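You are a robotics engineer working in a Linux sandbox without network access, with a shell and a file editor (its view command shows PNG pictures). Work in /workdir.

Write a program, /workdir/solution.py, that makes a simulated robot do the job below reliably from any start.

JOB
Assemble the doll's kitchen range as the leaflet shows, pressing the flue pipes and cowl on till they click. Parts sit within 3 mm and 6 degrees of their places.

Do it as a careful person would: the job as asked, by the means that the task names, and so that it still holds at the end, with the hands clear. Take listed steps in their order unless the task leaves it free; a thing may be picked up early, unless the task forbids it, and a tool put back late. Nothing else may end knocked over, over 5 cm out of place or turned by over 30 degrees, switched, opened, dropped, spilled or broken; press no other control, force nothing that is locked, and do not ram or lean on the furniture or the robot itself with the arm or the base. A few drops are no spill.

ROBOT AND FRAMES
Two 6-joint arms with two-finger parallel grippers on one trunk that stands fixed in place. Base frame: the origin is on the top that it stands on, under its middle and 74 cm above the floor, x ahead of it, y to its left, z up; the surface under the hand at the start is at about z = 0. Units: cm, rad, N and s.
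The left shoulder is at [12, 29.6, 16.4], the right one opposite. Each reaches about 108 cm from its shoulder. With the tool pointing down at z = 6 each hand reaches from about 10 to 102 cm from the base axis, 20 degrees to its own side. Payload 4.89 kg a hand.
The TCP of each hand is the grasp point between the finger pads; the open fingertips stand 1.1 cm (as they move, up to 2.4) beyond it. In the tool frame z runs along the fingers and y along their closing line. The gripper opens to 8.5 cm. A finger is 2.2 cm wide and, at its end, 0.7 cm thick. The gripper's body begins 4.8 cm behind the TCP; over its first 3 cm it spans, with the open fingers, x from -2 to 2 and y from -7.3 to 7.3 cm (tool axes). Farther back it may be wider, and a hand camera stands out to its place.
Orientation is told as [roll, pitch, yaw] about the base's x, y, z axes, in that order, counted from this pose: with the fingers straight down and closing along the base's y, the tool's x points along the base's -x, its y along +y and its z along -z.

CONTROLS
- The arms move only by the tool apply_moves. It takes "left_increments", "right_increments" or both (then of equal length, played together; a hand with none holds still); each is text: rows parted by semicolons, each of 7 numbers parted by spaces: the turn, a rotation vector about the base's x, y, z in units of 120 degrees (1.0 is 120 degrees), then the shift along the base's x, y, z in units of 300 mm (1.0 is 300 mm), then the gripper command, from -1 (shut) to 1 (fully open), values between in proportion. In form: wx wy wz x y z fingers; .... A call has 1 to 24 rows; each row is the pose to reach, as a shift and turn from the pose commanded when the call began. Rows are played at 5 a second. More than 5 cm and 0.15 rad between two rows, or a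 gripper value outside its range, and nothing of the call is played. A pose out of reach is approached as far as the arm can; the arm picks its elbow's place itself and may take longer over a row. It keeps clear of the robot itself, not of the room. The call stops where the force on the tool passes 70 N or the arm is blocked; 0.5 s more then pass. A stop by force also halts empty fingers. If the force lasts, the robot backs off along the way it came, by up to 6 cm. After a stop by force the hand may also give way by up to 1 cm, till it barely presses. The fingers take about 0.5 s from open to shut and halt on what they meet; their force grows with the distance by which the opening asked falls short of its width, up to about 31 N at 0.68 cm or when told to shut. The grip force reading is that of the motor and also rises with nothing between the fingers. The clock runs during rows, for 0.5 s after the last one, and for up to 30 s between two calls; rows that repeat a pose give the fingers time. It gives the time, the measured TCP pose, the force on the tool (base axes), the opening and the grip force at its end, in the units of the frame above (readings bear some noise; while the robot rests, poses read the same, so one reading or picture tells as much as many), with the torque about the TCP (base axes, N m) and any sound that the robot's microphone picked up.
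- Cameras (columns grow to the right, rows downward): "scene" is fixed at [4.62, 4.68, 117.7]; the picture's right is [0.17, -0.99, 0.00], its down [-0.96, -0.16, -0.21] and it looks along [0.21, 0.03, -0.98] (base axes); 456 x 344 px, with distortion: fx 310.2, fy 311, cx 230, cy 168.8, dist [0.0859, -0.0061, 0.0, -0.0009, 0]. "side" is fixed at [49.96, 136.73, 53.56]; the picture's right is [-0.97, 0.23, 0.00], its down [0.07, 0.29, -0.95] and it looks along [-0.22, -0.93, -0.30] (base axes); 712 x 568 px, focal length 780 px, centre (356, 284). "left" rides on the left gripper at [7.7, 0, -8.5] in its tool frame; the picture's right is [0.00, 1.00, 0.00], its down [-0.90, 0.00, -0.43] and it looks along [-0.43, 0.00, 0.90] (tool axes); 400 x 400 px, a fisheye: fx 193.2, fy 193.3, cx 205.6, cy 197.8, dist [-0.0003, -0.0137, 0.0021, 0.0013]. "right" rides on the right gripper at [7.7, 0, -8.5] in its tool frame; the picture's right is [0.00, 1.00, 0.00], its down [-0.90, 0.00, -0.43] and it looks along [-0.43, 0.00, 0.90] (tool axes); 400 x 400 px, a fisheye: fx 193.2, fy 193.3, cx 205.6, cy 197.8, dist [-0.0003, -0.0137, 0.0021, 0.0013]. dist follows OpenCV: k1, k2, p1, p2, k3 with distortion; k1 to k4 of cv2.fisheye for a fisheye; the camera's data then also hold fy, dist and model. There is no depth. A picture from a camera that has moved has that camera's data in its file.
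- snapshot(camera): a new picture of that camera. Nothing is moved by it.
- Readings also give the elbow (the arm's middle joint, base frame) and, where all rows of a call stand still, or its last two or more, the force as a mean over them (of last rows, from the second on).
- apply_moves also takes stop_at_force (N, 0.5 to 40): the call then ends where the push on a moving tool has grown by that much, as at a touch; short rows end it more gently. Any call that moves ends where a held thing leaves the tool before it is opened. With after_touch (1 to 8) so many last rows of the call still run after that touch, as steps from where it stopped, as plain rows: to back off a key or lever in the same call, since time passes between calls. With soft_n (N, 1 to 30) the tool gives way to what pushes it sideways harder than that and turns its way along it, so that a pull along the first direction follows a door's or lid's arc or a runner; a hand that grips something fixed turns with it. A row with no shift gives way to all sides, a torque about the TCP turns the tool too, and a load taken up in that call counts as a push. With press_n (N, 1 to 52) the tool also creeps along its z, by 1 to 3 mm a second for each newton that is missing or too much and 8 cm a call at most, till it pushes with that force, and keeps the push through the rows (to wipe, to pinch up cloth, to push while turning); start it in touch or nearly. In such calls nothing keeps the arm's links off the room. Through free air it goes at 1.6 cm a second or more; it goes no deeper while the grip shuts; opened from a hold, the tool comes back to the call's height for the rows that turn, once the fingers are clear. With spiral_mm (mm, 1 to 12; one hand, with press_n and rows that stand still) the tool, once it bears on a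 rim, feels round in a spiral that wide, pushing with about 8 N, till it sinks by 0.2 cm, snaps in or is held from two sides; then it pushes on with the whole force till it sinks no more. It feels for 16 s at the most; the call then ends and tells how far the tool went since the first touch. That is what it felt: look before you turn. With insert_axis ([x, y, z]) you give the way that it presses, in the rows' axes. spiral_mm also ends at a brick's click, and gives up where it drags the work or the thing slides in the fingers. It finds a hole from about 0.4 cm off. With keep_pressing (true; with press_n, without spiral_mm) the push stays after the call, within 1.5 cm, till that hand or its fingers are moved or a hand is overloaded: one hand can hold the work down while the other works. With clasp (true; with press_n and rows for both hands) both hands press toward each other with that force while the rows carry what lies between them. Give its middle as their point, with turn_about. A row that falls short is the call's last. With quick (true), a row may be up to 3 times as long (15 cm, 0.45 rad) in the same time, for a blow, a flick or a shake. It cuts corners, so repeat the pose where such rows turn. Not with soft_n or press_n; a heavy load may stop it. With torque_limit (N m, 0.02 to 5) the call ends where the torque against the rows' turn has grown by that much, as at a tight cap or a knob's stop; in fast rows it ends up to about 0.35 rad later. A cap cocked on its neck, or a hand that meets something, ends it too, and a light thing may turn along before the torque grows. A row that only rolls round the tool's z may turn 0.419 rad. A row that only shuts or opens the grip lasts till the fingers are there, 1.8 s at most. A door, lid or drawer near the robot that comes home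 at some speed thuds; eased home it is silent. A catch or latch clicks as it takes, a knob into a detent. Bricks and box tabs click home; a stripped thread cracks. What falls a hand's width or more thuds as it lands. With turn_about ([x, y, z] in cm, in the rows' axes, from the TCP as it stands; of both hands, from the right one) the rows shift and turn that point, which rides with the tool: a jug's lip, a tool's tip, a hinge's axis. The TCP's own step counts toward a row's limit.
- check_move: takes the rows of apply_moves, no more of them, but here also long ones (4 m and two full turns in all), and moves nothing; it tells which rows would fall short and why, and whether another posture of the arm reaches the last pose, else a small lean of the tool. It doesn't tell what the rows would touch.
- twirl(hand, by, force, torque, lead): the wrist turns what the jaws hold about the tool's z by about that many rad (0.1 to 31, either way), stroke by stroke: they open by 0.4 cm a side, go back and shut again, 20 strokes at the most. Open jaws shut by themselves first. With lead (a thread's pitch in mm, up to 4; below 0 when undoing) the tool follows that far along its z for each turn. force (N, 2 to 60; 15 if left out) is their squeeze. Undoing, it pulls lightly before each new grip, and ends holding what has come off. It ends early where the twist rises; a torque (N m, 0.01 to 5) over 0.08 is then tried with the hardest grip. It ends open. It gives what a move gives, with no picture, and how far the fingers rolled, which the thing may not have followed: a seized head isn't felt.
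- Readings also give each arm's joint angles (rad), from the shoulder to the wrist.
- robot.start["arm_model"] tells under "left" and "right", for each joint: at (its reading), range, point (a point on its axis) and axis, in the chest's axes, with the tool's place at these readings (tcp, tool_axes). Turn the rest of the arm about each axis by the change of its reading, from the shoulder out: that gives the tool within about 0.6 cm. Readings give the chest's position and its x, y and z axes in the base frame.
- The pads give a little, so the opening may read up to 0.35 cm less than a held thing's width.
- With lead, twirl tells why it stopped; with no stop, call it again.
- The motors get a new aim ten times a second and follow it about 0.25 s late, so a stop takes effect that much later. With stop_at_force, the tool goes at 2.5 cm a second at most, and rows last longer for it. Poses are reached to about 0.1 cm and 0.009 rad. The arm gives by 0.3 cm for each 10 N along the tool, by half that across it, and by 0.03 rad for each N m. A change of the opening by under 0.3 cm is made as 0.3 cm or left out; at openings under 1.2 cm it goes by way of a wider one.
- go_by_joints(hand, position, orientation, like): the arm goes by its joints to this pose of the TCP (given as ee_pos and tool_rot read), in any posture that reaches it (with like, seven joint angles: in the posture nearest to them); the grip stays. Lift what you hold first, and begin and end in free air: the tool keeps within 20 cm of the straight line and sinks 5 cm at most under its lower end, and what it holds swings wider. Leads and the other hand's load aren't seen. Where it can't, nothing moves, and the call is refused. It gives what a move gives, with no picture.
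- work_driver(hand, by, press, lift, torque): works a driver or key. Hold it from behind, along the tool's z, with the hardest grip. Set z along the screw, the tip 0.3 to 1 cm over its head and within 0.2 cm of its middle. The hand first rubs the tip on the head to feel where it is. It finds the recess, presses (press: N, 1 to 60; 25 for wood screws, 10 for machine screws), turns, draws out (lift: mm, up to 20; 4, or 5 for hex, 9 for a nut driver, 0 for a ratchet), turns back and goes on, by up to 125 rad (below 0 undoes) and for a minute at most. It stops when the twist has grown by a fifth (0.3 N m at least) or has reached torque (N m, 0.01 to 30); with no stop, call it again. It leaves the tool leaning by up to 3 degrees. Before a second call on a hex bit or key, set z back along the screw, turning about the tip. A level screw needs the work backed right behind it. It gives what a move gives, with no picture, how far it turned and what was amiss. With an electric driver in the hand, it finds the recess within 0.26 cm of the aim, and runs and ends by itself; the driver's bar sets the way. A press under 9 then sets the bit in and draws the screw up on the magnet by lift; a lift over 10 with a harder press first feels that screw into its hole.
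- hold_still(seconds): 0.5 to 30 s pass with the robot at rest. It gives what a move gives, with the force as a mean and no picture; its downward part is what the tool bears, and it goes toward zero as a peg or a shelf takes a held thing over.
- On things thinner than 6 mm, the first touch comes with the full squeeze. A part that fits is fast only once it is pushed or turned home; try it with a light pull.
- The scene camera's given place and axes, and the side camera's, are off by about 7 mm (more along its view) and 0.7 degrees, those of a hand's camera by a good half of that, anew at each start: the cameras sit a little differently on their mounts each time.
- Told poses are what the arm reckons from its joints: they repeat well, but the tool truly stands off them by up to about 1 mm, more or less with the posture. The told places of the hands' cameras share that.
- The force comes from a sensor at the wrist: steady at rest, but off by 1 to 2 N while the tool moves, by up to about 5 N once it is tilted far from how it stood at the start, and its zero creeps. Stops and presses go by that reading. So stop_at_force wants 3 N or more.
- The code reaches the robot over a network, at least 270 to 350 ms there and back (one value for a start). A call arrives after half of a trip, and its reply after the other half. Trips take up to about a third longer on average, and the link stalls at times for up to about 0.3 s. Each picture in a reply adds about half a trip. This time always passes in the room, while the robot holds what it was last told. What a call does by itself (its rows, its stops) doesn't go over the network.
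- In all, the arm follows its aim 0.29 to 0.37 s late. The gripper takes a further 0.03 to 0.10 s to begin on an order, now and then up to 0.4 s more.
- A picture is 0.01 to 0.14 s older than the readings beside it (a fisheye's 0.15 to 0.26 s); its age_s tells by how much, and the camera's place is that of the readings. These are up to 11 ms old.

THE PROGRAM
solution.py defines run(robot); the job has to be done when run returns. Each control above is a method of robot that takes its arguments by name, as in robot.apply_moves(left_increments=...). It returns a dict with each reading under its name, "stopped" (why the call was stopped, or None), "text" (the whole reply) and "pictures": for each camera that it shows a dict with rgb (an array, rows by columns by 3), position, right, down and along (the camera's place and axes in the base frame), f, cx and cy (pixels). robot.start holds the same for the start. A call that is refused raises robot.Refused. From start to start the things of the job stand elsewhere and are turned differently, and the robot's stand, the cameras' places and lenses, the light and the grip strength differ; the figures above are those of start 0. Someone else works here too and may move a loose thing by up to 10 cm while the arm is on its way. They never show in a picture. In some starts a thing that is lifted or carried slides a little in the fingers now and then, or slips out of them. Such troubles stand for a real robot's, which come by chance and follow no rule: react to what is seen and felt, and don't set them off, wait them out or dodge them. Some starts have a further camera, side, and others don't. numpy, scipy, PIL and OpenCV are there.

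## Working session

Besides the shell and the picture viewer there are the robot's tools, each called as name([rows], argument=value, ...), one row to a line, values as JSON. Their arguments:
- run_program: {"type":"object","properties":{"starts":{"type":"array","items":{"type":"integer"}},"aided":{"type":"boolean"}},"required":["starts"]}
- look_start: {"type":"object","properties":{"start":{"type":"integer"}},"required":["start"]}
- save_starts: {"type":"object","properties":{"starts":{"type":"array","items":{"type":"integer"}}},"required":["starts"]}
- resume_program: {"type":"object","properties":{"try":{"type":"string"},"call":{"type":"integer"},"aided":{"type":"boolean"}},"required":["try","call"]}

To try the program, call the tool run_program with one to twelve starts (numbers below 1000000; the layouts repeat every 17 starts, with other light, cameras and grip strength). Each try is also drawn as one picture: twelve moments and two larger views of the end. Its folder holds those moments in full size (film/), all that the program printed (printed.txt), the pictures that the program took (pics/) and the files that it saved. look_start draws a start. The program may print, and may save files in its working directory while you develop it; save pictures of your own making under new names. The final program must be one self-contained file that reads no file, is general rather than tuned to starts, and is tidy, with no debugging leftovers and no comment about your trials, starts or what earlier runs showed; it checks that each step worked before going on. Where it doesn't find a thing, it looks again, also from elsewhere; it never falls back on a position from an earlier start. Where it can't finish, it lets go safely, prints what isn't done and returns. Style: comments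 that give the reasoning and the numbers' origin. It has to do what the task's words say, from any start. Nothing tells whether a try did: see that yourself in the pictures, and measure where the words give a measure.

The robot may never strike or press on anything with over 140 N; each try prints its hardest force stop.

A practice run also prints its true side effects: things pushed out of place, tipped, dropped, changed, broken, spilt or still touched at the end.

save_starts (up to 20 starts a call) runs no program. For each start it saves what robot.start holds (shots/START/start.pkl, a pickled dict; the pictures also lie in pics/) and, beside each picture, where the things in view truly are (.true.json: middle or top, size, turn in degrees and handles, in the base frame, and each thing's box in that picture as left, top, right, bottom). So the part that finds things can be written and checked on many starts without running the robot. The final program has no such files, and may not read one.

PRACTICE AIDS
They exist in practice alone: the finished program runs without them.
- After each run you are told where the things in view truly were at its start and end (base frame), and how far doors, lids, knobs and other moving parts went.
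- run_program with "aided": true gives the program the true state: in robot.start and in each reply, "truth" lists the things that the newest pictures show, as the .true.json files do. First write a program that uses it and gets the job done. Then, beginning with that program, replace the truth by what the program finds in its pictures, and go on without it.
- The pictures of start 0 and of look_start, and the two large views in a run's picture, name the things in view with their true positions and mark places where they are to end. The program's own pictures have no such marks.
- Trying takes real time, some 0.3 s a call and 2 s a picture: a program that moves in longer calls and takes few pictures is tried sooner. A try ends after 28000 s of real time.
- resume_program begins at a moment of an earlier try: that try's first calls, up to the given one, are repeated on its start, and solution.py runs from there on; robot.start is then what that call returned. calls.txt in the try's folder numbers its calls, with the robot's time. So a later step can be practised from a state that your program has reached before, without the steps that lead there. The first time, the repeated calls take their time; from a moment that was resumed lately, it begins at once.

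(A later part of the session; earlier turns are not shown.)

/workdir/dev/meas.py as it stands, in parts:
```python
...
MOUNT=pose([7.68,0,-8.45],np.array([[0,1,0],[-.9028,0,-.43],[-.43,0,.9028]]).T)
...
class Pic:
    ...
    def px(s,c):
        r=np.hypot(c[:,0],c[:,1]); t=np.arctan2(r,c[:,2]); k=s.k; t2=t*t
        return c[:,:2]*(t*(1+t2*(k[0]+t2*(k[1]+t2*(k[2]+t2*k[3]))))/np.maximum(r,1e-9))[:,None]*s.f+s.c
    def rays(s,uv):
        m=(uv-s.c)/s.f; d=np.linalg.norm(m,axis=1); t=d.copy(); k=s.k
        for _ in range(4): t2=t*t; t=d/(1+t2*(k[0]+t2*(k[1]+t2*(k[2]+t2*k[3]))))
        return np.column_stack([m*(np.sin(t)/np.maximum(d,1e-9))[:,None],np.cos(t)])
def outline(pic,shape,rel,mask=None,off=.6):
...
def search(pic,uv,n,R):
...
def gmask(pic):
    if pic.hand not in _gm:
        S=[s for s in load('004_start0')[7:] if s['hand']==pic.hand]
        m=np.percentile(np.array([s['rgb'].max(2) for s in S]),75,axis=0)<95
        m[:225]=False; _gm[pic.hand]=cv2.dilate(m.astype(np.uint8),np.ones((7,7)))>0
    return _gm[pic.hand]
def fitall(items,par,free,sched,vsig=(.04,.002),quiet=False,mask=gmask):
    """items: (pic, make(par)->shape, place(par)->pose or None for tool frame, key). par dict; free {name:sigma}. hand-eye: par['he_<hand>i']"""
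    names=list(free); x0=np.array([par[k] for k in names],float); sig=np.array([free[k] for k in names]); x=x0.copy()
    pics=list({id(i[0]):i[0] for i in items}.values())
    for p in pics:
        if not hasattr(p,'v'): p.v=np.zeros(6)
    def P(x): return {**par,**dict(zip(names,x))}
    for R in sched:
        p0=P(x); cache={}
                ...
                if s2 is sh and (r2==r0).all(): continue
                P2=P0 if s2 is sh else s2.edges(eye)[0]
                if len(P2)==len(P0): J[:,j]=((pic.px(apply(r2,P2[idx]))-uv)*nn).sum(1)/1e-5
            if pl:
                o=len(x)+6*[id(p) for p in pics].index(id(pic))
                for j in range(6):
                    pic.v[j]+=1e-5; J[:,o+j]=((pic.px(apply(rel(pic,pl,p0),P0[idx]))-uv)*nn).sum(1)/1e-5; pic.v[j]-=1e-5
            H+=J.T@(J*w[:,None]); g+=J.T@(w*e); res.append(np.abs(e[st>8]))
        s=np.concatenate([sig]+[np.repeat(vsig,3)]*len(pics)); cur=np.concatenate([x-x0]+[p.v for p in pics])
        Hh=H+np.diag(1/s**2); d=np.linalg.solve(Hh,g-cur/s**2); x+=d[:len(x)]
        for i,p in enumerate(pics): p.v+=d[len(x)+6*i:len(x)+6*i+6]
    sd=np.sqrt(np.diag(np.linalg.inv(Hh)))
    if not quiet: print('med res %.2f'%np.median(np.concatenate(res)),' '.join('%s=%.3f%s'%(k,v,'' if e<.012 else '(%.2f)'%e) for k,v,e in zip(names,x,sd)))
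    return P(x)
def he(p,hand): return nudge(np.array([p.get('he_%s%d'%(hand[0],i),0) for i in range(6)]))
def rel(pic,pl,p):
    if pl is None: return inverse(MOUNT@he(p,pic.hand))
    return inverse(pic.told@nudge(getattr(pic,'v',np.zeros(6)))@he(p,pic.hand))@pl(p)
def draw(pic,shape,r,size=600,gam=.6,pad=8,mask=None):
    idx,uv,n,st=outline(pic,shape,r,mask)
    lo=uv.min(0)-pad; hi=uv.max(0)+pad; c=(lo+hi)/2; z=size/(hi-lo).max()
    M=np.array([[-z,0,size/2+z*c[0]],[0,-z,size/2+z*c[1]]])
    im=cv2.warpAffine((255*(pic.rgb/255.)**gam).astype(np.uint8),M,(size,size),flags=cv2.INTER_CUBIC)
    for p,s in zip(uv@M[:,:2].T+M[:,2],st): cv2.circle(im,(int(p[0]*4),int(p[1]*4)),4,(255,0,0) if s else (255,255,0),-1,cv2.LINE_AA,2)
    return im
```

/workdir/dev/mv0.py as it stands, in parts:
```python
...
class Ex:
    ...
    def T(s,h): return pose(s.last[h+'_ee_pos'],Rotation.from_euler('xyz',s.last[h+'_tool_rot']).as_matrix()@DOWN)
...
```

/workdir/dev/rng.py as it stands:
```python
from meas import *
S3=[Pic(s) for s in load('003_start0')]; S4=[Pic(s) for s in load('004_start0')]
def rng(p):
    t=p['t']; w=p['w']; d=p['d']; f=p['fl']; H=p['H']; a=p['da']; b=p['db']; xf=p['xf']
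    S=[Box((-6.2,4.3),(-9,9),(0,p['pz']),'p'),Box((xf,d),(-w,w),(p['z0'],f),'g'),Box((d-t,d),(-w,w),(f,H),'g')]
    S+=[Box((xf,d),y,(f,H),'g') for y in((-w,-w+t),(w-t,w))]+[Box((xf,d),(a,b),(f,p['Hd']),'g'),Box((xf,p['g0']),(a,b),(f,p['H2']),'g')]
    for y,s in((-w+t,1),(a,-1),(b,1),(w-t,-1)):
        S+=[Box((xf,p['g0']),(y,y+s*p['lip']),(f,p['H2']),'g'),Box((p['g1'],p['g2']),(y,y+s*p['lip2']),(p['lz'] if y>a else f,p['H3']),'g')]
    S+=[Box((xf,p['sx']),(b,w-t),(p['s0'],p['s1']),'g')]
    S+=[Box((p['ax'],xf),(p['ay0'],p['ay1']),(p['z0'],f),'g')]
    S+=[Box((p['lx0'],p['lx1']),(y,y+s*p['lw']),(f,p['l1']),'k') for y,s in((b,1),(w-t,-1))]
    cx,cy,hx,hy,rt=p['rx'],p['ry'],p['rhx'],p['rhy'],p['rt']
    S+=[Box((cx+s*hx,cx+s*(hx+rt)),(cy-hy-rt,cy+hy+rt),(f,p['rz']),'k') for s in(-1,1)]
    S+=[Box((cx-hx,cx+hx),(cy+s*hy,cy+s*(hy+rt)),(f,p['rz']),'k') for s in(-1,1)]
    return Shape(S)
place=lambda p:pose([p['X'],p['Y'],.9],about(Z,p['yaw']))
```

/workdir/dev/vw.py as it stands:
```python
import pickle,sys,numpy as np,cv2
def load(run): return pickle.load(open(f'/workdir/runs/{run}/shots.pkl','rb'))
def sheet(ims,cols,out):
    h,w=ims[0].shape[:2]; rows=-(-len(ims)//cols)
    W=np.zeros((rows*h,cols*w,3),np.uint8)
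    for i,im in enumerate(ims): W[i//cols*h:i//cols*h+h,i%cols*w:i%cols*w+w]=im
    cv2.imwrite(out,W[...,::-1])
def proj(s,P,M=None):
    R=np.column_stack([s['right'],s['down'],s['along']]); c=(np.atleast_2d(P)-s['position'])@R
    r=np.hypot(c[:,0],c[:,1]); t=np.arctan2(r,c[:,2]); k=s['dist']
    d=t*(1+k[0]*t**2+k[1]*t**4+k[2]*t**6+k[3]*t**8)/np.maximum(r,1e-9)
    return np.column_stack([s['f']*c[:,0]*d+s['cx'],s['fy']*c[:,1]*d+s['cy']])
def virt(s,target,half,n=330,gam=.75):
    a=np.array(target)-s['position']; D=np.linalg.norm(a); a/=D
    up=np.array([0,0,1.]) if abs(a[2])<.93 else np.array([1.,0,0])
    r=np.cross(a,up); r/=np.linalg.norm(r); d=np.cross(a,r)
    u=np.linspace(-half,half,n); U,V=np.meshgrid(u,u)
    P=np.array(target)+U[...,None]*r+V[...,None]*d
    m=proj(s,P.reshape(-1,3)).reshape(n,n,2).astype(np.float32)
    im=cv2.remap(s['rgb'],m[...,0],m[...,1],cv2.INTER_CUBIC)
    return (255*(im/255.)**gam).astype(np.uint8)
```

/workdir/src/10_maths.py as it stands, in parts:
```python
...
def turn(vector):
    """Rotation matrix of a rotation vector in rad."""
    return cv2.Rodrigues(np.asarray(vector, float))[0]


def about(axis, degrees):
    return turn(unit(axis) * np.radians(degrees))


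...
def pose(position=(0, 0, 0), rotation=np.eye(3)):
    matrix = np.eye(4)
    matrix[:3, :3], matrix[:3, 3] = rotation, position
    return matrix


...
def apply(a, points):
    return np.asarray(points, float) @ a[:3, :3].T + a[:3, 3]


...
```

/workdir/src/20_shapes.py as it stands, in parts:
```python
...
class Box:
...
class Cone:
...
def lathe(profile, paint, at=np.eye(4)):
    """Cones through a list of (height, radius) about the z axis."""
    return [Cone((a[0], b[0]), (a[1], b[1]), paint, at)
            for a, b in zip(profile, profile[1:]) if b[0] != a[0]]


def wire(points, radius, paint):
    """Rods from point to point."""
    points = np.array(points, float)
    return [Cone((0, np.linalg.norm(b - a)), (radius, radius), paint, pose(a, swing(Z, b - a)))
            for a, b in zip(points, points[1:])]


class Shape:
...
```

View /tmp/a.png

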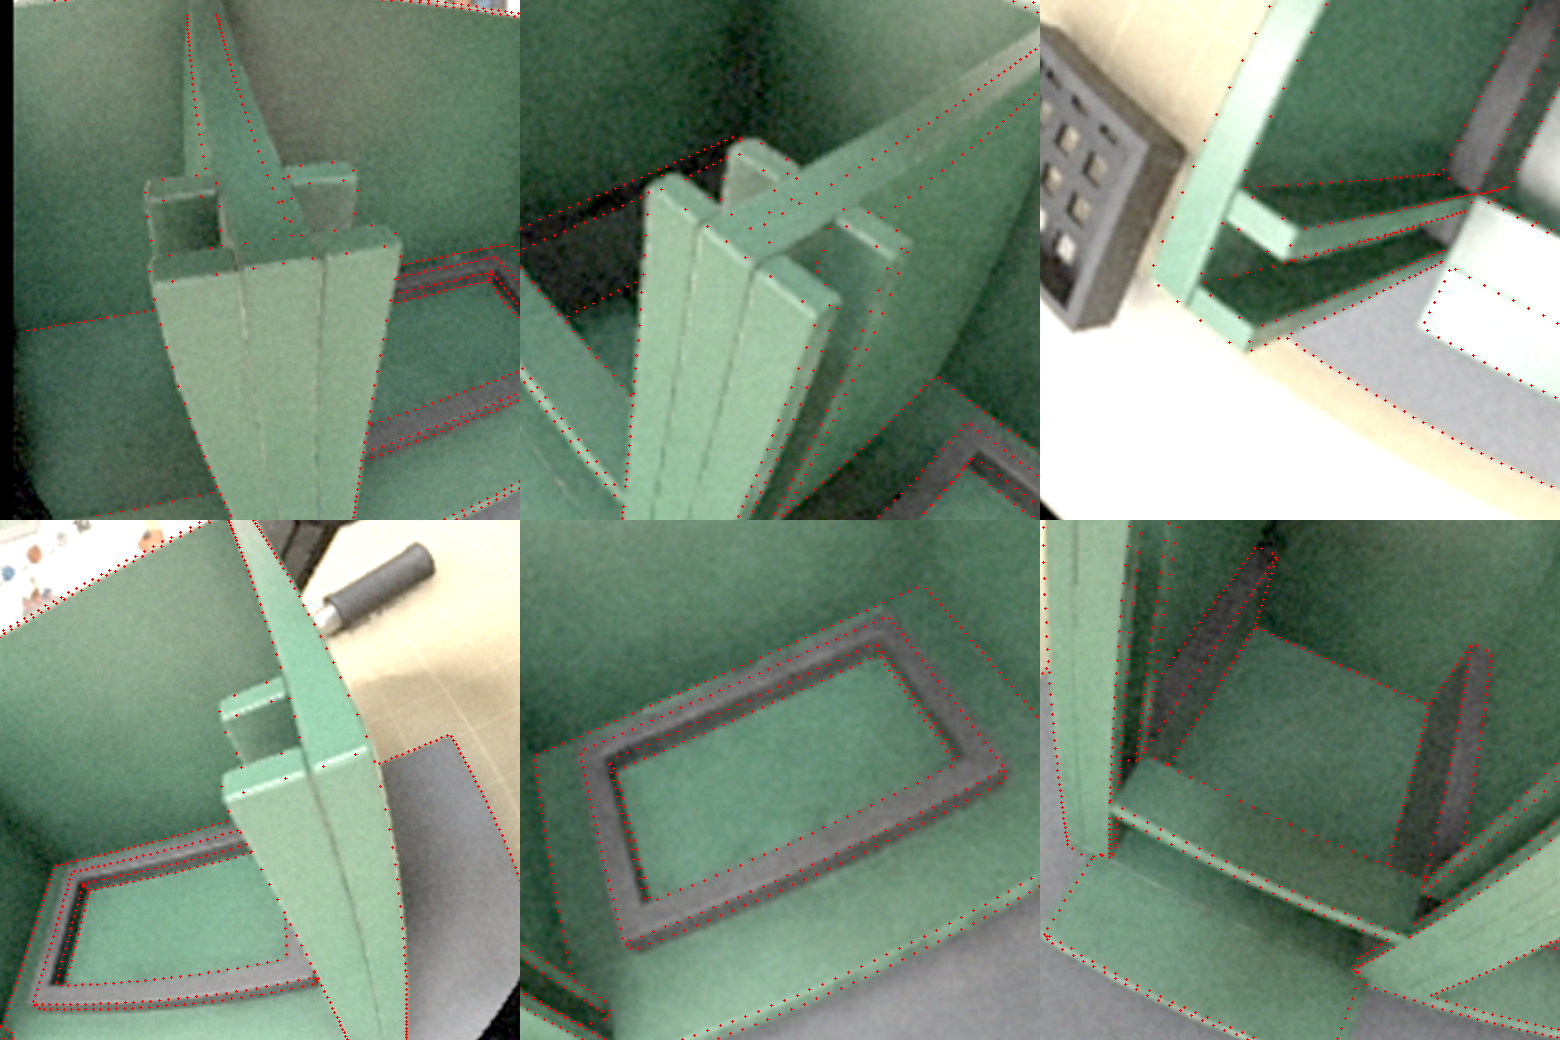

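```bash
cd /workdir
cat > dev/prt.py <<'E'
from rng import *
FRONT=pose((0,0,0),about(Y,-90))   # z -> -x
def knob(x,y,z,p,k):
    return lathe([(0,p[k+'rs']),(p[k+'l0'],p[k+'rs']),(p[k+'l0'],p[k+'r']),(p[k+'l1'],p[k+'r']),(p[k+'l2'],p[k+'r2'])],'brass',pose([x,y,z])@FRONT)
def grate(p):
    a=p['a'];i=p['i']; S=[Box((s*i,s*a),(-a,a),(0,p['h']),'k') for s in(-1,1)]+[Box((-i,i),(s*i,s*a),(0,p['h']),'k') for s in(-1,1)]
    for c in(-1,0,1):
        c=c*p['c']; S+=[Box((c-p['b'],c+p['b']),(-i,i),(0,p['f']),'k'),Box((-i,i),(c-p['b'],c+p['b']),(0,p['f']),'k')]
    return Shape(S)
def coal(p): return Shape(lathe([(0,p['r0']),(p['z1'],p['r1']),(p['z2'],p['r2']),(p['h'],p['r3'])],'k'))
def tin(p):
    a,b,c=p['a'],p['b'],p['c']; h=p['h']; H=p['H']
    return Shape([Box((-p['x'],p['x']),(-p['y'],p['y']),(0,h),'s'),Box((-a,a),(-b+c,b-c),(h,H-.1),'o'),Box((-a+c,a-c),(-b,b),(h,H-.1),'o')])
def pan(p):
    L,w,t=p['L'],p['w'],p['t']
    return Shape([Box((0,L),(-w,w),(0,p['h']),'k'),Box((-p['ft'],0),(-p['fw'],p['fw']),(p['f0'],p['f1']),'c')]+knob(-p['ft'],0,p['kz'],p,'k'),[Box((p['t0'],L-t),(-w+t,w-t),(p['fl'],3),'k')])
def door(p): return Shape([Box((-p['t'],p['t']),(-p['w'],p['w']),(0,p['h']),'c')]+knob(-p['t'],p['ky'],p['kz'],p,'k'))
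def hob(p):
    z0,z1=p['z0'],p['z1']
    return Shape([Box((-p['d'],p['d']),(-p['w'],p['w']),(z0,z1),'k')]+lathe([(z1,p['pr']),(p['p1'],p['pr']),(p['p2'],p['pr2'])],'s',pose([p['px'],0,0]))+wire([[p['rx'],-p['rw'],p['rz']],[p['rx'],p['rw'],p['rz']]],p['rr'],'brass'),[Cone((-1,z1+.01),(p['hr'],p['hr']),'k',pose([p['hx'],s*p['hy'],0])) for s in(-1,0,1)])
def pipe(p):
    r,R,L=p['r'],p['R'],p['L']
    return Shape(lathe([(0,R),(p['c0'],R),(p['c0'],r),(L-p['c1'],r),(L-p['c1'],p['R1']),(L,p['R1'])],'k')+lathe([(L,p['pr']),(L+p['p1'],p['pr']),(L+p['p2'],p['pr2'])],'s'),[Cone((-.01,1.),(p['hr'],p['hr']),'h')])
def cowl(p): return Shape(lathe([(0,p['r']),(p['z1'],p['r']),(p['z1'],p['R']),(p['z2'],p['R']),(p['h'],p['r2'])],'k'))
def pot(p):
    R=p['R'];S=lathe([(0,p['r0']),(p['z0'],p['r0']),(p['z0'],p['r1']),(p['z1'],R),(p['h'],R)],'o')
    for s in(-1,1): S+=wire([[-p['hx'],s*1.4,p['hz']],[-p['hx'],s*p['hy'],p['hz']],[p['hx'],s*p['hy'],p['hz']],[p['hx'],s*1.4,p['hz']]],.06,'brass')
    return Shape(S,[Cone((p['fl'],3),(p['ri'],p['ri']),'h')])
def lid(p): return Shape(lathe([(0,p['r0']),(p['z0'],p['r0']),(p['z0'],p['R']),(p['z1'],p['R']),(p['z2'],p['rs'])],'o')+lathe([(p['z2'],p['rs']),(p['z3'],p['rs']),(p['z3'],p['rk']),(p['z4'],p['rk']),(p['h'],p['rt'])],'k'))
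def kettle(p):
    S=lathe([(0,p['r0']),(p['z0'],p['r0']),(p['z0'],p['r1']),(p['z1'],p['R']),(p['z2'],p['R2']),(p['z3'],p['r3']),(p['z4'],p['r4']),(p['z4'],.18),(p['z5'],.2)],'b')
    S+=wire([[0,-1.4,p['s0']],[0,-p['sy1'],p['s1']],[0,-p['sy2'],p['s2']]],p['sr'],'b')
    S+=wire([[0,p['ha']*np.cos(a),p['hz']+p['hb']*np.sin(a)] for a in np.linspace(0,np.pi,9)],p['hr'],'k')
    return Shape(S)
def holder(p): return Shape([Box((-p['a'],p['a']),(-p['b'],p['b']),(0,p['h']),'w')],[Box((-p['sa'],p['sa']),(-p['sb'],p['sb']),(0,2),'h')])
def peg(p): return Shape(lathe([(0,p['r']),(p['h1'],p['r']),(p['h'],p['r2'])],'w'))
K=dict(krs=.18,kl0=.4,kr=.38,kl1=.85,kl2=1.,kr2=.25)
M={'fire grate':(grate,dict(a=2.1,i=1.8,h=1.3,c=.95,b=.2,f=.3),(42,43,44),[18.4,20.5,.9],about(Z,178)),
'glowing coal heap':(coal,dict(r0=1.55,z1=.9,r1=1.55,z2=1.3,r2=1.35,h=1.7,r3=.8),(49,50,51),[22.4,37.9,.9],np.eye(3)),
'loaf tin':(tin,dict(x=1.15,y=2.05,h=1.4,H=2.1,a=1.,b=1.85,c=.4),(59,60,61),[2.7,26.9,0],about(Z,253)),
'ash pan':(pan,dict(L=5.2,w=1.6,h=1.3,t=.3,t0=.3,ft=.3,fw=1.7,f0=0,f1=1.8,kz=.9,fl=.3,krs=.22,kl0=.5,kr=.5,kl1=1.1,kl2=1.3,kr2=.33),(45,46,47,48),np.array([28,25.9,.9])+about(Z,140)@[-1.8,0,0],about(Z,140)),
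'fire door panel':(door,dict(t=.15,w=2.15,h=3.8,ky=-1.2,kz=1.9,**K),(52,53,54,55),None,None),
'oven door panel':(door,dict(t=.15,w=3.45,h=5.6,ky=-2.4,kz=2.8,**K),(56,57,58,48),[37.5,32,.9],np.eye(3)),
'hob plate':(hob,dict(d=2.9,w=6.6,z0=.5,z1=1.,pr=.45,p1=1.75,p2=2.,pr2=.3,px=2.1,hr=1.25,hx=-.7,hy=4.1,rx=-3.1,rw=6.,rz=.6,rr=.08),(22,23,24,25,119,120,121,122),[39.1,19.5,.9],np.eye(3)),
'long flue pipe':(pipe,dict(r=.78,R=.85,R1=.82,L=5.1,c0=.7,c1=.4,pr=.45,p1=.75,p2=1.,pr2=.3,hr=.5),(29,30,31),np.array([38.9,-2.9,1.73])-3.05*about(Z,108)@X,about(Z,108)@about(Y,90)),
'brass flue pipe':(pipe,dict(r=.78,R=.85,R1=.82,L=2.7,c0=.7,c1=.4,pr=.45,p1=.75,p2=1.,pr2=.3,hr=.5),(32,137,135),np.array([34.7,-16.2,1.73])-1.85*about(Z,-26)@X,about(Z,-26)@about(Y,90)),
'flue cowl':(cowl,dict(r=.8,z1=1.2,R=1.15,z2=1.4,h=2.1,r2=.15),(33,141,142,143,144),[41.4,-13.8,.9],np.eye(3)),
'stew pot':(pot,dict(R=1.55,r0=1.15,z0=.4,r1=1.3,z1=.7,h=2.6,hx=.4,hy=1.9,hz=2.2,fl=.7,ri=1.35),(34,35,36),[23.2,-30.3,.9],about(Z,255)),
'hotplate cover':(lid,dict(r0=1.15,z0=.4,R=1.55,z1=.6,z2=.8,rs=.35,z3=1.3,rk=.6,z4=2.05,h=2.2,rt=.4),(37,38,39),[10.4,-16.1,0],np.eye(3)),
'stew pot lid':(lid,dict(r0=1.2,z0=.4,R=1.55,z1=.55,z2=.9,rs=.35,z3=1.2,rk=.5,z4=1.9,h=2.05,rt=.35),(40,41,10,16,20,145),[9.9,10.8,0],np.eye(3)),
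'tiny kettle':(kettle,dict(r0=1.15,z0=.4,r1=1.3,z1=1.,R=1.6,z2=1.9,R2=1.6,z3=2.5,r3=1.3,z4=2.85,r4=.3,z5=3.15,s0=1.4,sy1=2.,s1=1.9,sy2=2.25,s2=2.55,sr=.17,ha=1.1,hz=2.6,hb=1.45,hr=.14),(26,27,28,131,132),np.array([43.6,5.9,.9])-about(Z,-128)@[.4,0,0],about(Z,-38)),
'holder1':(holder,dict(a=.9,b=2.7,h=1.2,sa=.22,sb=2.2),(45,46,48,123,119),[29.5,29,.9],np.eye(3)),
'holder2':(holder,dict(a=.9,b=4.,h=1.2,sa=.22,sb=3.5),(56,57,58,48),[37.5,32,.9],np.eye(3)),
'peg1':(peg,dict(r=.42,h1=.7,h=.9,r2=.3),(137,138,139,140),[30,-16,.9],np.eye(3)),
'peg2':(peg,dict(r=.42,h1=.7,h=.9,r2=.3),(137,140),[30,-23,.9],np.eye(3)),
}
pic=lambda i:S4[i] if i<100 else S3[i-100]
E
cat > /tmp/g1.py <<'E'
from prt import *
par=pickle.load(open('/tmp/par3.pkl','rb')); par['Hd']=8.4
# gripper pads and link holes
def grip(width):
    def mk(p):
        h=width/2+p['dh']; fz=p['pz0']+np.sqrt(5.749**2-(h-.57)**2); S=[];Hs=[]
        for s in(-1,1):
            S+=[Box((-p['px'],p['px']),(s*h,s*(h+p['pt'])),(fz+p['pb'],fz+4.45),'k')]
        return Shape(S)
    return mk
def holes(pic):
    g=cv2.GaussianBlur(pic.rgb.astype(np.float32).mean(2),(0,0),1.2); bg=cv2.medianBlur(pic.rgb.mean(2).astype(np.uint8),13).astype(np.float32)
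    d=(bg-g)/(bg+3); d[:300]=0; d[bg>70]=0; d[bg<15]=0; d[365:]=0
    pk=np.argwhere((d==ndimage.maximum_filter(d,9))&(d>.35)); out=[]
    for v,u in pk:
        w=np.maximum(d[v-5:v+6,u-5:u+6]-.12,0); c=ndimage.center_of_mass(w)
        if w.sum()<25 and w[[0,-1]].max()<.1 and w[:,[0,-1]].max()<.1: out.append([u-5+c[1],v-5+c[0]])
    return np.array(out)
Cm=MOUNT@he(par,'right')
for i in range(7):
    uv=holes(S4[i]); r=S4[i].rays(uv)@Cm[:3,:3].T; P=Cm[:3,3]+r*((1.95-Cm[0,3])/r[:,:1]); w=S4[i].d['read']['right_width']
    a=np.arcsin((w/2-.57)/5.749); out=[]
    for q in P:
        y=abs(q[1])-1.32; z=q[2]+7.75; out.append((np.sign(q[1]),round(y*np.sin(a)+z*np.cos(a),2),round(y*np.cos(a)-z*np.sin(a),2)))
    print(w,[tuple(map(float,o)) for o in out])
par.update(dh=0,pz0=-7.75,px=1.1,pt=.75,pb=.7)
its=[(S4[i],grip(S4[i].d['read']['right_width']),None) for i in range(6)]
p2=fitall(its,par,dict(dh=.1,pz0=.2,px=.1,pt=.1,pb=.1),[4,4,3,3,2,2])
for s in (42,49,56):
    print(s,holes(S4[s]).round(2).tolist())
sheet([draw(i[0],i[1](p2),rel(i[0],None,p2),500) for i in (its[0],its[2],its[4])],3,'/tmp/a.png')
E
time ./py /tmp/g1.py
```

```text
8.52 [(-1.0, 4.14, 0.61), (1.0, 3.37, 0.96), (-1.0, 3.42, 1.01), (1.0, 1.71, -1.56), (-1.0, 1.75, -1.51), (1.0, 2.5, 0.03), (-1.0, 2.52, 0.04), (1.0, 2.76, 1.36), (1.0, 1.64, 0.02), (-1.0, 1.66, 0.03), (1.0, 2.28, 2.03), (-1.0, 2.39, 2.11)]
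6.79 [(-1.0, 3.29, 0.99), (1.0, 2.5, 0.02), (-1.0, 2.52, 0.03), (-1.0, 2.0, -1.17), (1.0, 1.96, -1.23), (1.0, 2.6, 1.37), (1.0, 1.64, 0.01), (-1.0, 2.13, 2.11), (-1.0, 1.65, 0.02), (-1.0, 1.78, 1.71)]
5.12 [(-1.0, 3.13, 0.95), (1.0, 2.51, -0.01), (-1.0, 2.51, 0.02), (-1.0, 2.12, -0.83), (1.0, 2.44, 1.32), (-1.0, 2.08, 2.75), (1.0, 1.64, -0.01), (-1.0, 1.66, -0.0), (-1.0, 1.61, 1.69)]
3.4 [(1.0, 2.98, 0.83), (-1.0, 2.64, 3.66), (1.0, 2.52, -0.02), (-1.0, 2.51, 0.03), (-1.0, 2.36, 1.41), (1.0, 1.65, -0.02), (1.0, 1.35, 3.02), (-1.0, 1.66, -0.01), (-1.0, 1.45, 1.68)]
1.73 [(-1.0, 3.22, 1.33), (1.0, 2.86, 0.74), (1.0, 2.52, -0.04), (-1.0, 2.53, -0.02), (-1.0, 1.63, 2.67), (-1.0, 0.98, 3.61), (1.0, 1.66, -0.04), (-1.0, 1.66, -0.03)]
0.84 [(-1.0, 3.06, 1.28), (1.0, 2.81, 0.69), (1.0, 2.53, -0.04), (-1.0, 2.53, -0.03), (1.0, 2.16, 1.16), (1.0, 0.81, 3.57), (-1.0, 0.86, 3.57), (1.0, 1.03, 2.89), (1.0, 1.66, -0.04), (-1.0, 1.67, -0.03), (-1.0, 0.52, 2.78)]
0.0 [(-1.0, 3.02, 1.16), (1.0, 2.78, 0.54), (1.0, 2.54, -0.09), (-1.0, 2.54, -0.07), (1.0, 2.1, 1.07), (-1.0, 1.44, 2.53), (-1.0, 0.8, 3.5), (1.0, 0.95, 2.81), (1.0, 1.67, -0.08), (-1.0, 1.67, -0.07), (1.0, 0.38, 1.71)]
med res 0.21 dh=0.018 pz0=-7.818(0.01) px=1.089 pt=0.661 pb=0.729(0.01)
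42 [[78.15, 308.48], [301.48, 313.86], [109.72, 315.32], [338.88, 324.67], [291.34, 335.54], [120.87, 336.59], [72.66, 350.36]]
49 [[163.77, 312.41], [302.14, 314.37], [109.73, 315.45], [141.36, 329.75], [291.51, 335.52], [121.0, 336.59], [340.24, 348.0], [71.89, 350.49], [342.33, 361.01]]
56 [[334.19, 308.69], [78.66, 308.1], [302.17, 314.29], [109.82, 315.28], [291.44, 335.48], [120.85, 336.58], [340.75, 348.51], [71.98, 349.84]]
real	0m1.791s
user	0m1.065s
sys	0m0.472s
```

View /tmp/a.png

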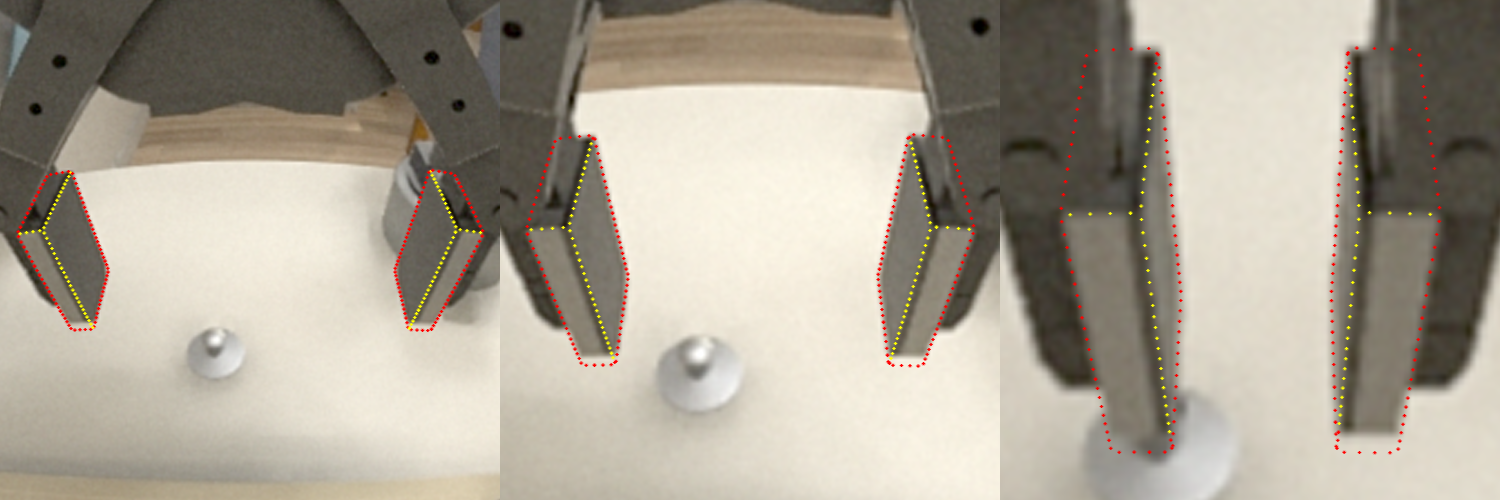

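```bash
cd /workdir && python3 - <<'E'
s=open('dev/meas.py').read()
s=s.replace("quiet=False,mask=gmask):","quiet=False,mask=gmask,extra=None):")
s=s.replace("        s=np.concatenate([sig]","""        if extra:
            e=-extra(p0); J=np.zeros((len(e),n))
            for j in range(len(x)): xx=x.copy(); xx[j]+=1e-5; J[:,j]=(extra(P(xx))+e)/1e-5
            H+=J.T@J; g+=J.T@e
        s=np.concatenate([sig]""")
s+='''
def holes3(p,w):
    a=np.arcsin((w/2-.57)/5.749)+p['ga']
    return np.array([[p['gx'],s*(p['gy']+l*np.sin(a)),p['gz']+l*np.cos(a)] for s in(-1,1) for l in(p['gl1'],p['gl2'])])
G0=dict(ga=0,gx=1.95,gy=1.32,gz=-7.75,gl1=1.655,gl2=2.515)
def findholes(pic,uv,R=12):
    g=pic.rgb.astype(np.float32).mean(2); bg=cv2.medianBlur(g.astype(np.uint8),13).astype(np.float32)
    d=(bg-cv2.GaussianBlur(g,(0,0),.8))/(bg+3); dog=(cv2.GaussianBlur(g,(0,0),3.5)-cv2.GaussianBlur(g,(0,0),1.5))/(bg+3); dog[bg>75]=0
    best=None
    for du in range(-R,R+1):
        for dv in range(-R,R+1):
            pass
    out=[]; mx=ndimage.maximum_filter(np.minimum(dog,.3),3)
    for k in(0,2):
        U=np.round(uv[k:k+2]).astype(int); sc=np.minimum(*[mx[v-R:v+R+1,u-R:u+R+1]*ndimage.minimum_filter(d>-.25,9)[v-R:v+R+1,u-R:u+R+1] for u,v in U])
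        dv,du=np.unravel_index(sc.argmax(),sc.shape)
        for c in U+[du-R,dv-R]:
            c=c.astype(float)
            for _ in range(4):
                w=np.maximum(cv2.getRectSubPix(d,(9,9),tuple(c))-.15,0); c=c+np.array(ndimage.center_of_mass(w))[::-1]-4
            out.append(c)
    return np.array(out)
'''
open('dev/meas.py','w').write(s)
E
cat > /tmp/g2.py <<'E'
from prt import *
par=pickle.load(open('/tmp/par3.pkl','rb')); par['Hd']=8.4; par.update(G0); par.update({'he_l%d'%i:0 for i in range(6)})
def obs(ids):
    out=[]
    for i in ids:
        P=S4[i]; w=P.d['read'][P.hand+'_width']; uv=P.px(apply(rel(P,None,par),holes3(par,w))); out.append((P,w,findholes(P,uv)))
    return lambda p:np.concatenate([(P.px(apply(rel(P,None,p),holes3(p,w)))-uv).ravel()/.15 for P,w,uv in out])
ex=obs(range(6))
its=[(S3[i],rng,place) for i in(0,1,2,3,4,16,17,18)]+[(S4[i],rng,place) for i in range(7,22)]
free=dict(X=.1,Y=.1,yaw=.2,**{'he_r%d'%i:(.4 if i<3 else .01) for i in range(6)},ga=.02,gx=.05,gy=.05,gz=.1,gl1=.1,gl2=.1)
par=fitall(its,par,free,[3,3,2,2],extra=ex); print((ex(par)*.15).round(2).reshape(6,8))
ex=obs([42,49,56,50,58])
its=[(S4[i],rng,place) for i in(42,43,44,46,49,54,57)]
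par=fitall(its,par,{'he_l%d'%i:(.4 if i<3 else .01) for i in range(6)},[8,6,4,4,3,3,2],extra=ex); print((ex(par)*.15).round(2).reshape(-1,8))
pickle.dump(par,open('/workdir/dev/par0.pkl','wb'))
E
./py /tmp/g2.py
cat > /tmp/p1.py <<'E'
from prt import *
base=pickle.load(open('/workdir/dev/par0.pkl','rb')); out={}; ims=[]
try: out=pickle.load(open('/tmp/parts.pkl','rb'))
except: pass
for n in sys.argv[1:]:
    n=[k for k in M if n in k][0]; mk,d,ids,c,R=M[n]; tilt=1e-4
    if n=='fire door panel':
        R=about(Z,-114)@about(Y,-18)@np.column_stack([-Z*-1,-X,Y*-1]); tilt=.05
        if np.linalg.det(R)<0: R[:,2]*=-1
        c=np.array([38.3,39.8,1.3])-R@[-.5,0,1.9]
    if 'pipe' in n: tilt=.03
    pl=lambda p:pose(np.array(c)+[p['x_'],p['y_'],p['z_']],turn([p['a_'],p['b_'],p['c_']])@R)
    par={**base,**d,**{k+'_':0 for k in 'xyzabc'}}
    big=1. if n[:3] in('hol','peg') else .2
    free=dict(x_=big,y_=big,z_=.03 if tilt<.01 else .1,a_=tilt,b_=tilt,c_=.05)
    its=[(pic(i),mk,pl) for i in ids]
    if big==1:
        best=None
        for dx in np.arange(-1.5,1.6,.25):
            for dy in np.arange(-1.5,1.6,.25):
                p={**par,'x_':dx,'y_':dy}; sc=0
                for P,_,_ in its[:3]:
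                    i_,uv,nn,st=outline(P,mk(p) if best is None else sh,rel(P,pl,p)); sh=mk(p) if best is None else sh
                    if len(uv): e,g=search(P,uv,nn,3); sc+=(np.minimum(g,15)*np.exp(-e**2/4)).mean()
                if best is None or sc>best[0]: best=(sc,p)
        par=best[1]
    par=fitall(its,par,free,[8,6,5,4],quiet=True); free.update({k:.08 for k in d})
    print(n,end=': '); par=fitall(its,par,free,[5,4,4,3,3,3,2,2]); out[n]=par
    print('    at',pl(par)[:3,3].round(2))
    ims+=[draw(P,mk(par),rel(P,pl,par),380,.6,5,gmask(P)) for P,_,_ in its[:3]]+[np.zeros((380,380,3),np.uint8)]*(3-len(its[:3]))
pickle.dump(out,open('/tmp/parts.pkl','wb')); sheet(ims,6 if len(ims)>9 else 3,'/tmp/a.png')
E
time ./py /tmp/p1.py grate coal tin ash 'fire door' oven hob long
```

```text
med res 0.27 X=25.181 Y=6.943 yaw=0.046(0.04) he_r0=-0.160 he_r1=-0.037 he_r2=0.315 he_r3=-0.000 he_r4=0.010 he_r5=-0.004 ga=0.011 gx=1.948(0.05) gy=1.266 gz=-7.827 gl1=1.743(0.02) gl2=2.606(0.02)
[[-0.2   0.14 -0.14  0.15  0.04 -0.11  0.04  0.1 ]
 [ 0.02  0.04 -0.01  0.09 -0.16 -0.07 -0.16 -0.08]
 [-0.17  0.12  0.2  -0.08 -0.01 -0.09  0.1  -0.06]
 [ 0.01  0.07  0.89 -0.2  -0.16 -0.02 -0.06  0.06]
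 [-0.24  0.07 -0.13  0.14  0.01 -0.09  0.37 -0.17]
 [-0.06  0.06 -0.2   0.   -0.13 -0.    0.07 -0.04]]
med res 0.25 he_l0=-0.067 he_l1=0.455 he_l2=0.170 he_l3=0.001 he_l4=0.009 he_l5=-0.001
[[ 0.08 -0.03  0.04  0.07  0.07 -0.13  0.53  0.53]
 [-0.04 -0.04  0.05 -0.05 -0.08 -0.13 -0.22  0.  ]
 [ 0.09 -0.01 -0.06  0.11 -0.01 -0.09 -0.23  0.07]
 [-0.01  0.02  0.08 -0.07  0.01 -0.08 -0.18 -0.02]
 [ 0.01 -0.02 -0.03  0.07 -0.06 -0.17 -0.11  0.08]]
fire grate: med res 0.32 x_=0.030(0.02) y_=0.015(0.02) z_=0.023(0.03) a_=-0.000 b_=-0.000 c_=-0.003 a=2.113 i=1.812 h=1.306 c=0.960 b=0.201 f=0.294
    at [18.43 20.51  0.92]
glowing coal heap: med res 0.40 x_=-0.112(0.03) y_=0.033(0.03) z_=0.081(0.02) a_=-0.000 b_=-0.000 c_=-0.000(0.05) r0=1.646 z1=0.918(0.01) r1=1.641 z2=1.337(0.02) r2=1.311(0.02) h=1.681(0.02) r3=0.720(0.03)
    at [22.29 37.93  0.98]
loaf tin: med res 0.38 x_=0.043(0.03) y_=0.075(0.03) z_=0.029(0.02) a_=0.000 b_=0.000 c_=-0.001 x=1.173 y=2.097 h=1.352 H=1.989 a=1.014 b=1.876 c=0.365(0.01)
    at [ 2.74 26.97  0.03]
ash pan: med res 0.29 x_=-0.003(0.02) y_=-0.047(0.02) z_=-0.067(0.02) a_=-0.000 b_=0.000 c_=0.008 L=5.113(0.02) w=1.550 h=1.374 t=0.280 t0=0.289 ft=0.232 fw=1.729 f0=0.057(0.01) f1=1.832 kz=0.918 fl=0.380 krs=0.201 kl0=0.498(0.02) kr=0.465 kl1=1.221 kl2=1.375 kr2=0.300
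    at [29.38 24.7   0.83]
fire door panel: med res 0.19 x_=-0.037(0.02) y_=0.014(0.02) z_=0.048(0.02) a_=-0.010 b_=-0.003 c_=-0.004 t=0.160 w=2.131 h=3.729(0.02) ky=-1.203(0.06) kz=1.956(0.03) krs=0.122(0.02) kl0=0.502(0.01) kr=0.359(0.02) kl1=0.854 kl2=0.935(0.02) kr2=0.220(0.06)
    at [40.06 39.18  1.82]
oven door panel: med res 0.36 x_=-0.026(0.02) y_=-0.010(0.02) z_=-0.047(0.02) a_=-0.000 b_=0.000 c_=0.003 t=0.167 w=3.423 h=5.742(0.02) ky=-2.336(0.01) kz=2.926(0.02) krs=0.151 kl0=0.425(0.01) kr=0.412 kl1=0.853 kl2=1.054(0.01) kr2=0.238(0.02)
    at [37.47 31.99  0.85]
hob plate: med res 0.19 x_=-0.043(0.02) y_=-0.033(0.02) z_=0.044(0.02) a_=-0.000 b_=-0.000 c_=0.001 d=2.900 w=6.602 z0=0.450(0.03) z1=1.039(0.03) pr=0.466 p1=1.711(0.03) p2=2.079(0.03) pr2=0.300 px=2.144 hr=1.295 hx=-0.707 hy=4.108 rx=-2.923 rw=5.963(0.02) rz=0.523(0.03) rr=0.058
    at [39.06 19.47  0.94]
long flue pipe: med res 0.13 x_=-0.143(0.03) y_=-0.118(0.03) z_=-0.075(0.03) a_=0.013 b_=0.004(0.03) c_=-0.026 r=0.754 R=0.820 R1=0.821 L=5.218(0.03) c0=0.697(0.01) c1=0.288(0.01) pr=0.486 p1=0.735 p2=0.924(0.02) pr2=0.336(0.03) hr=0.531
    at [39.7  -5.92  1.66]
real	0m5.610s
user	0m5.334s
sys	0m0.239s
```

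View /tmp/a.png

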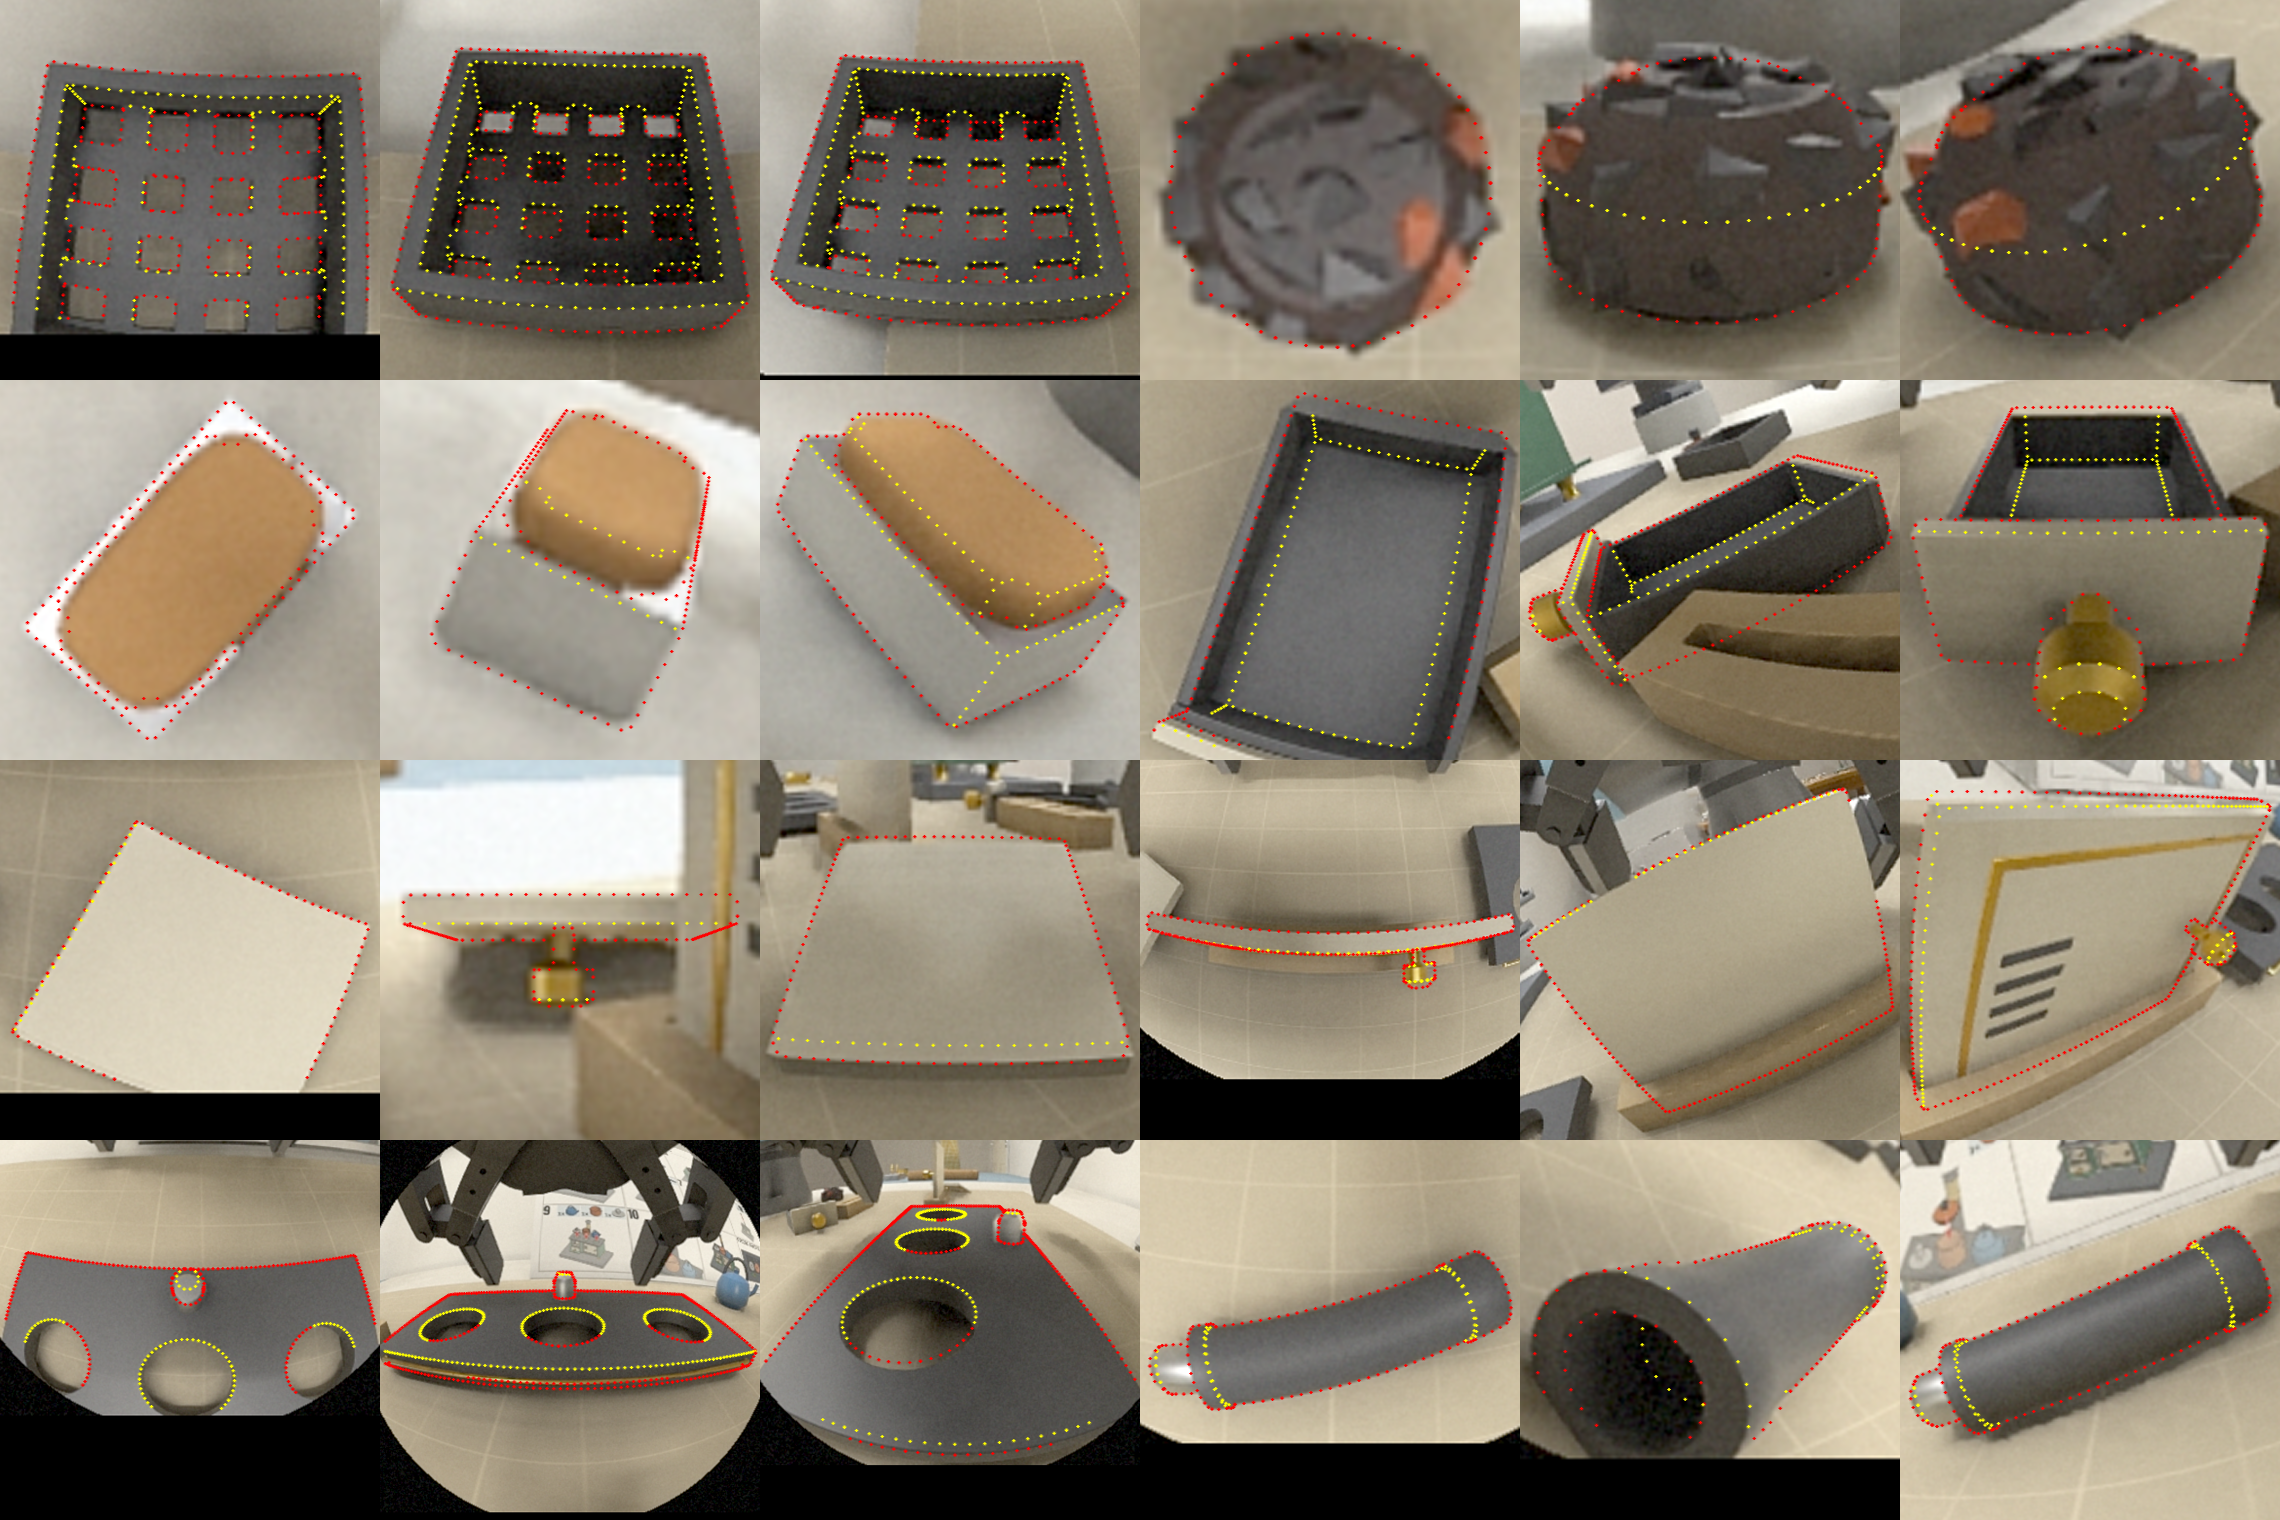

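```bash
cd /workdir && sed -i 's/380,.6,5/300,.6,5/; s/(380,380,3)/(300,300,3)/' /tmp/p1.py && ./py /tmp/p1.py brass cowl 'stew pot' cover lid kettle holder1 holder2 peg1 peg2 | sed 's/[abc]_=[-0-9.()]* //g'
```

```text
brass flue pipe: med res 0.24 x_=-0.094(0.04) y_=-0.208(0.03) z_=0.095(0.07) r=0.722 R=0.776 R1=0.791(0.01) L=2.757(0.02) c0=0.775(0.02) c1=0.338(0.02) pr=0.486 p1=0.780(0.02) p2=0.933(0.03) pr2=0.295(0.05) hr=0.500(0.08)
    at [ 32.94 -15.6    1.83]Traceback (most recent call last):
  File "/tmp/p1.py", line 30, in <module>
    ims+=[draw(P,mk(par),rel(P,pl,par),300,.6,5,gmask(P)) for P,_,_ in its[:3]]+[np.zeros((300,300,3),np.uint8)]*(3-len(its[:3]))
          ~~~~^^^^^^^^^^^^^^^^^^^^^^^^^^^^^^^^^^^^^^^^^^^
  File "/workdir/dev/meas.py", line 107, in draw
    lo=uv.min(0)-pad; hi=uv.max(0)+pad; c=(lo+hi)/2; z=size/(hi-lo).max()
       ~~~~~~^^^
    return umr_minimum(a, axis, None, out, keepdims, initial, where)
ValueError: zero-size array to reduction operation minimum which has no identity
```

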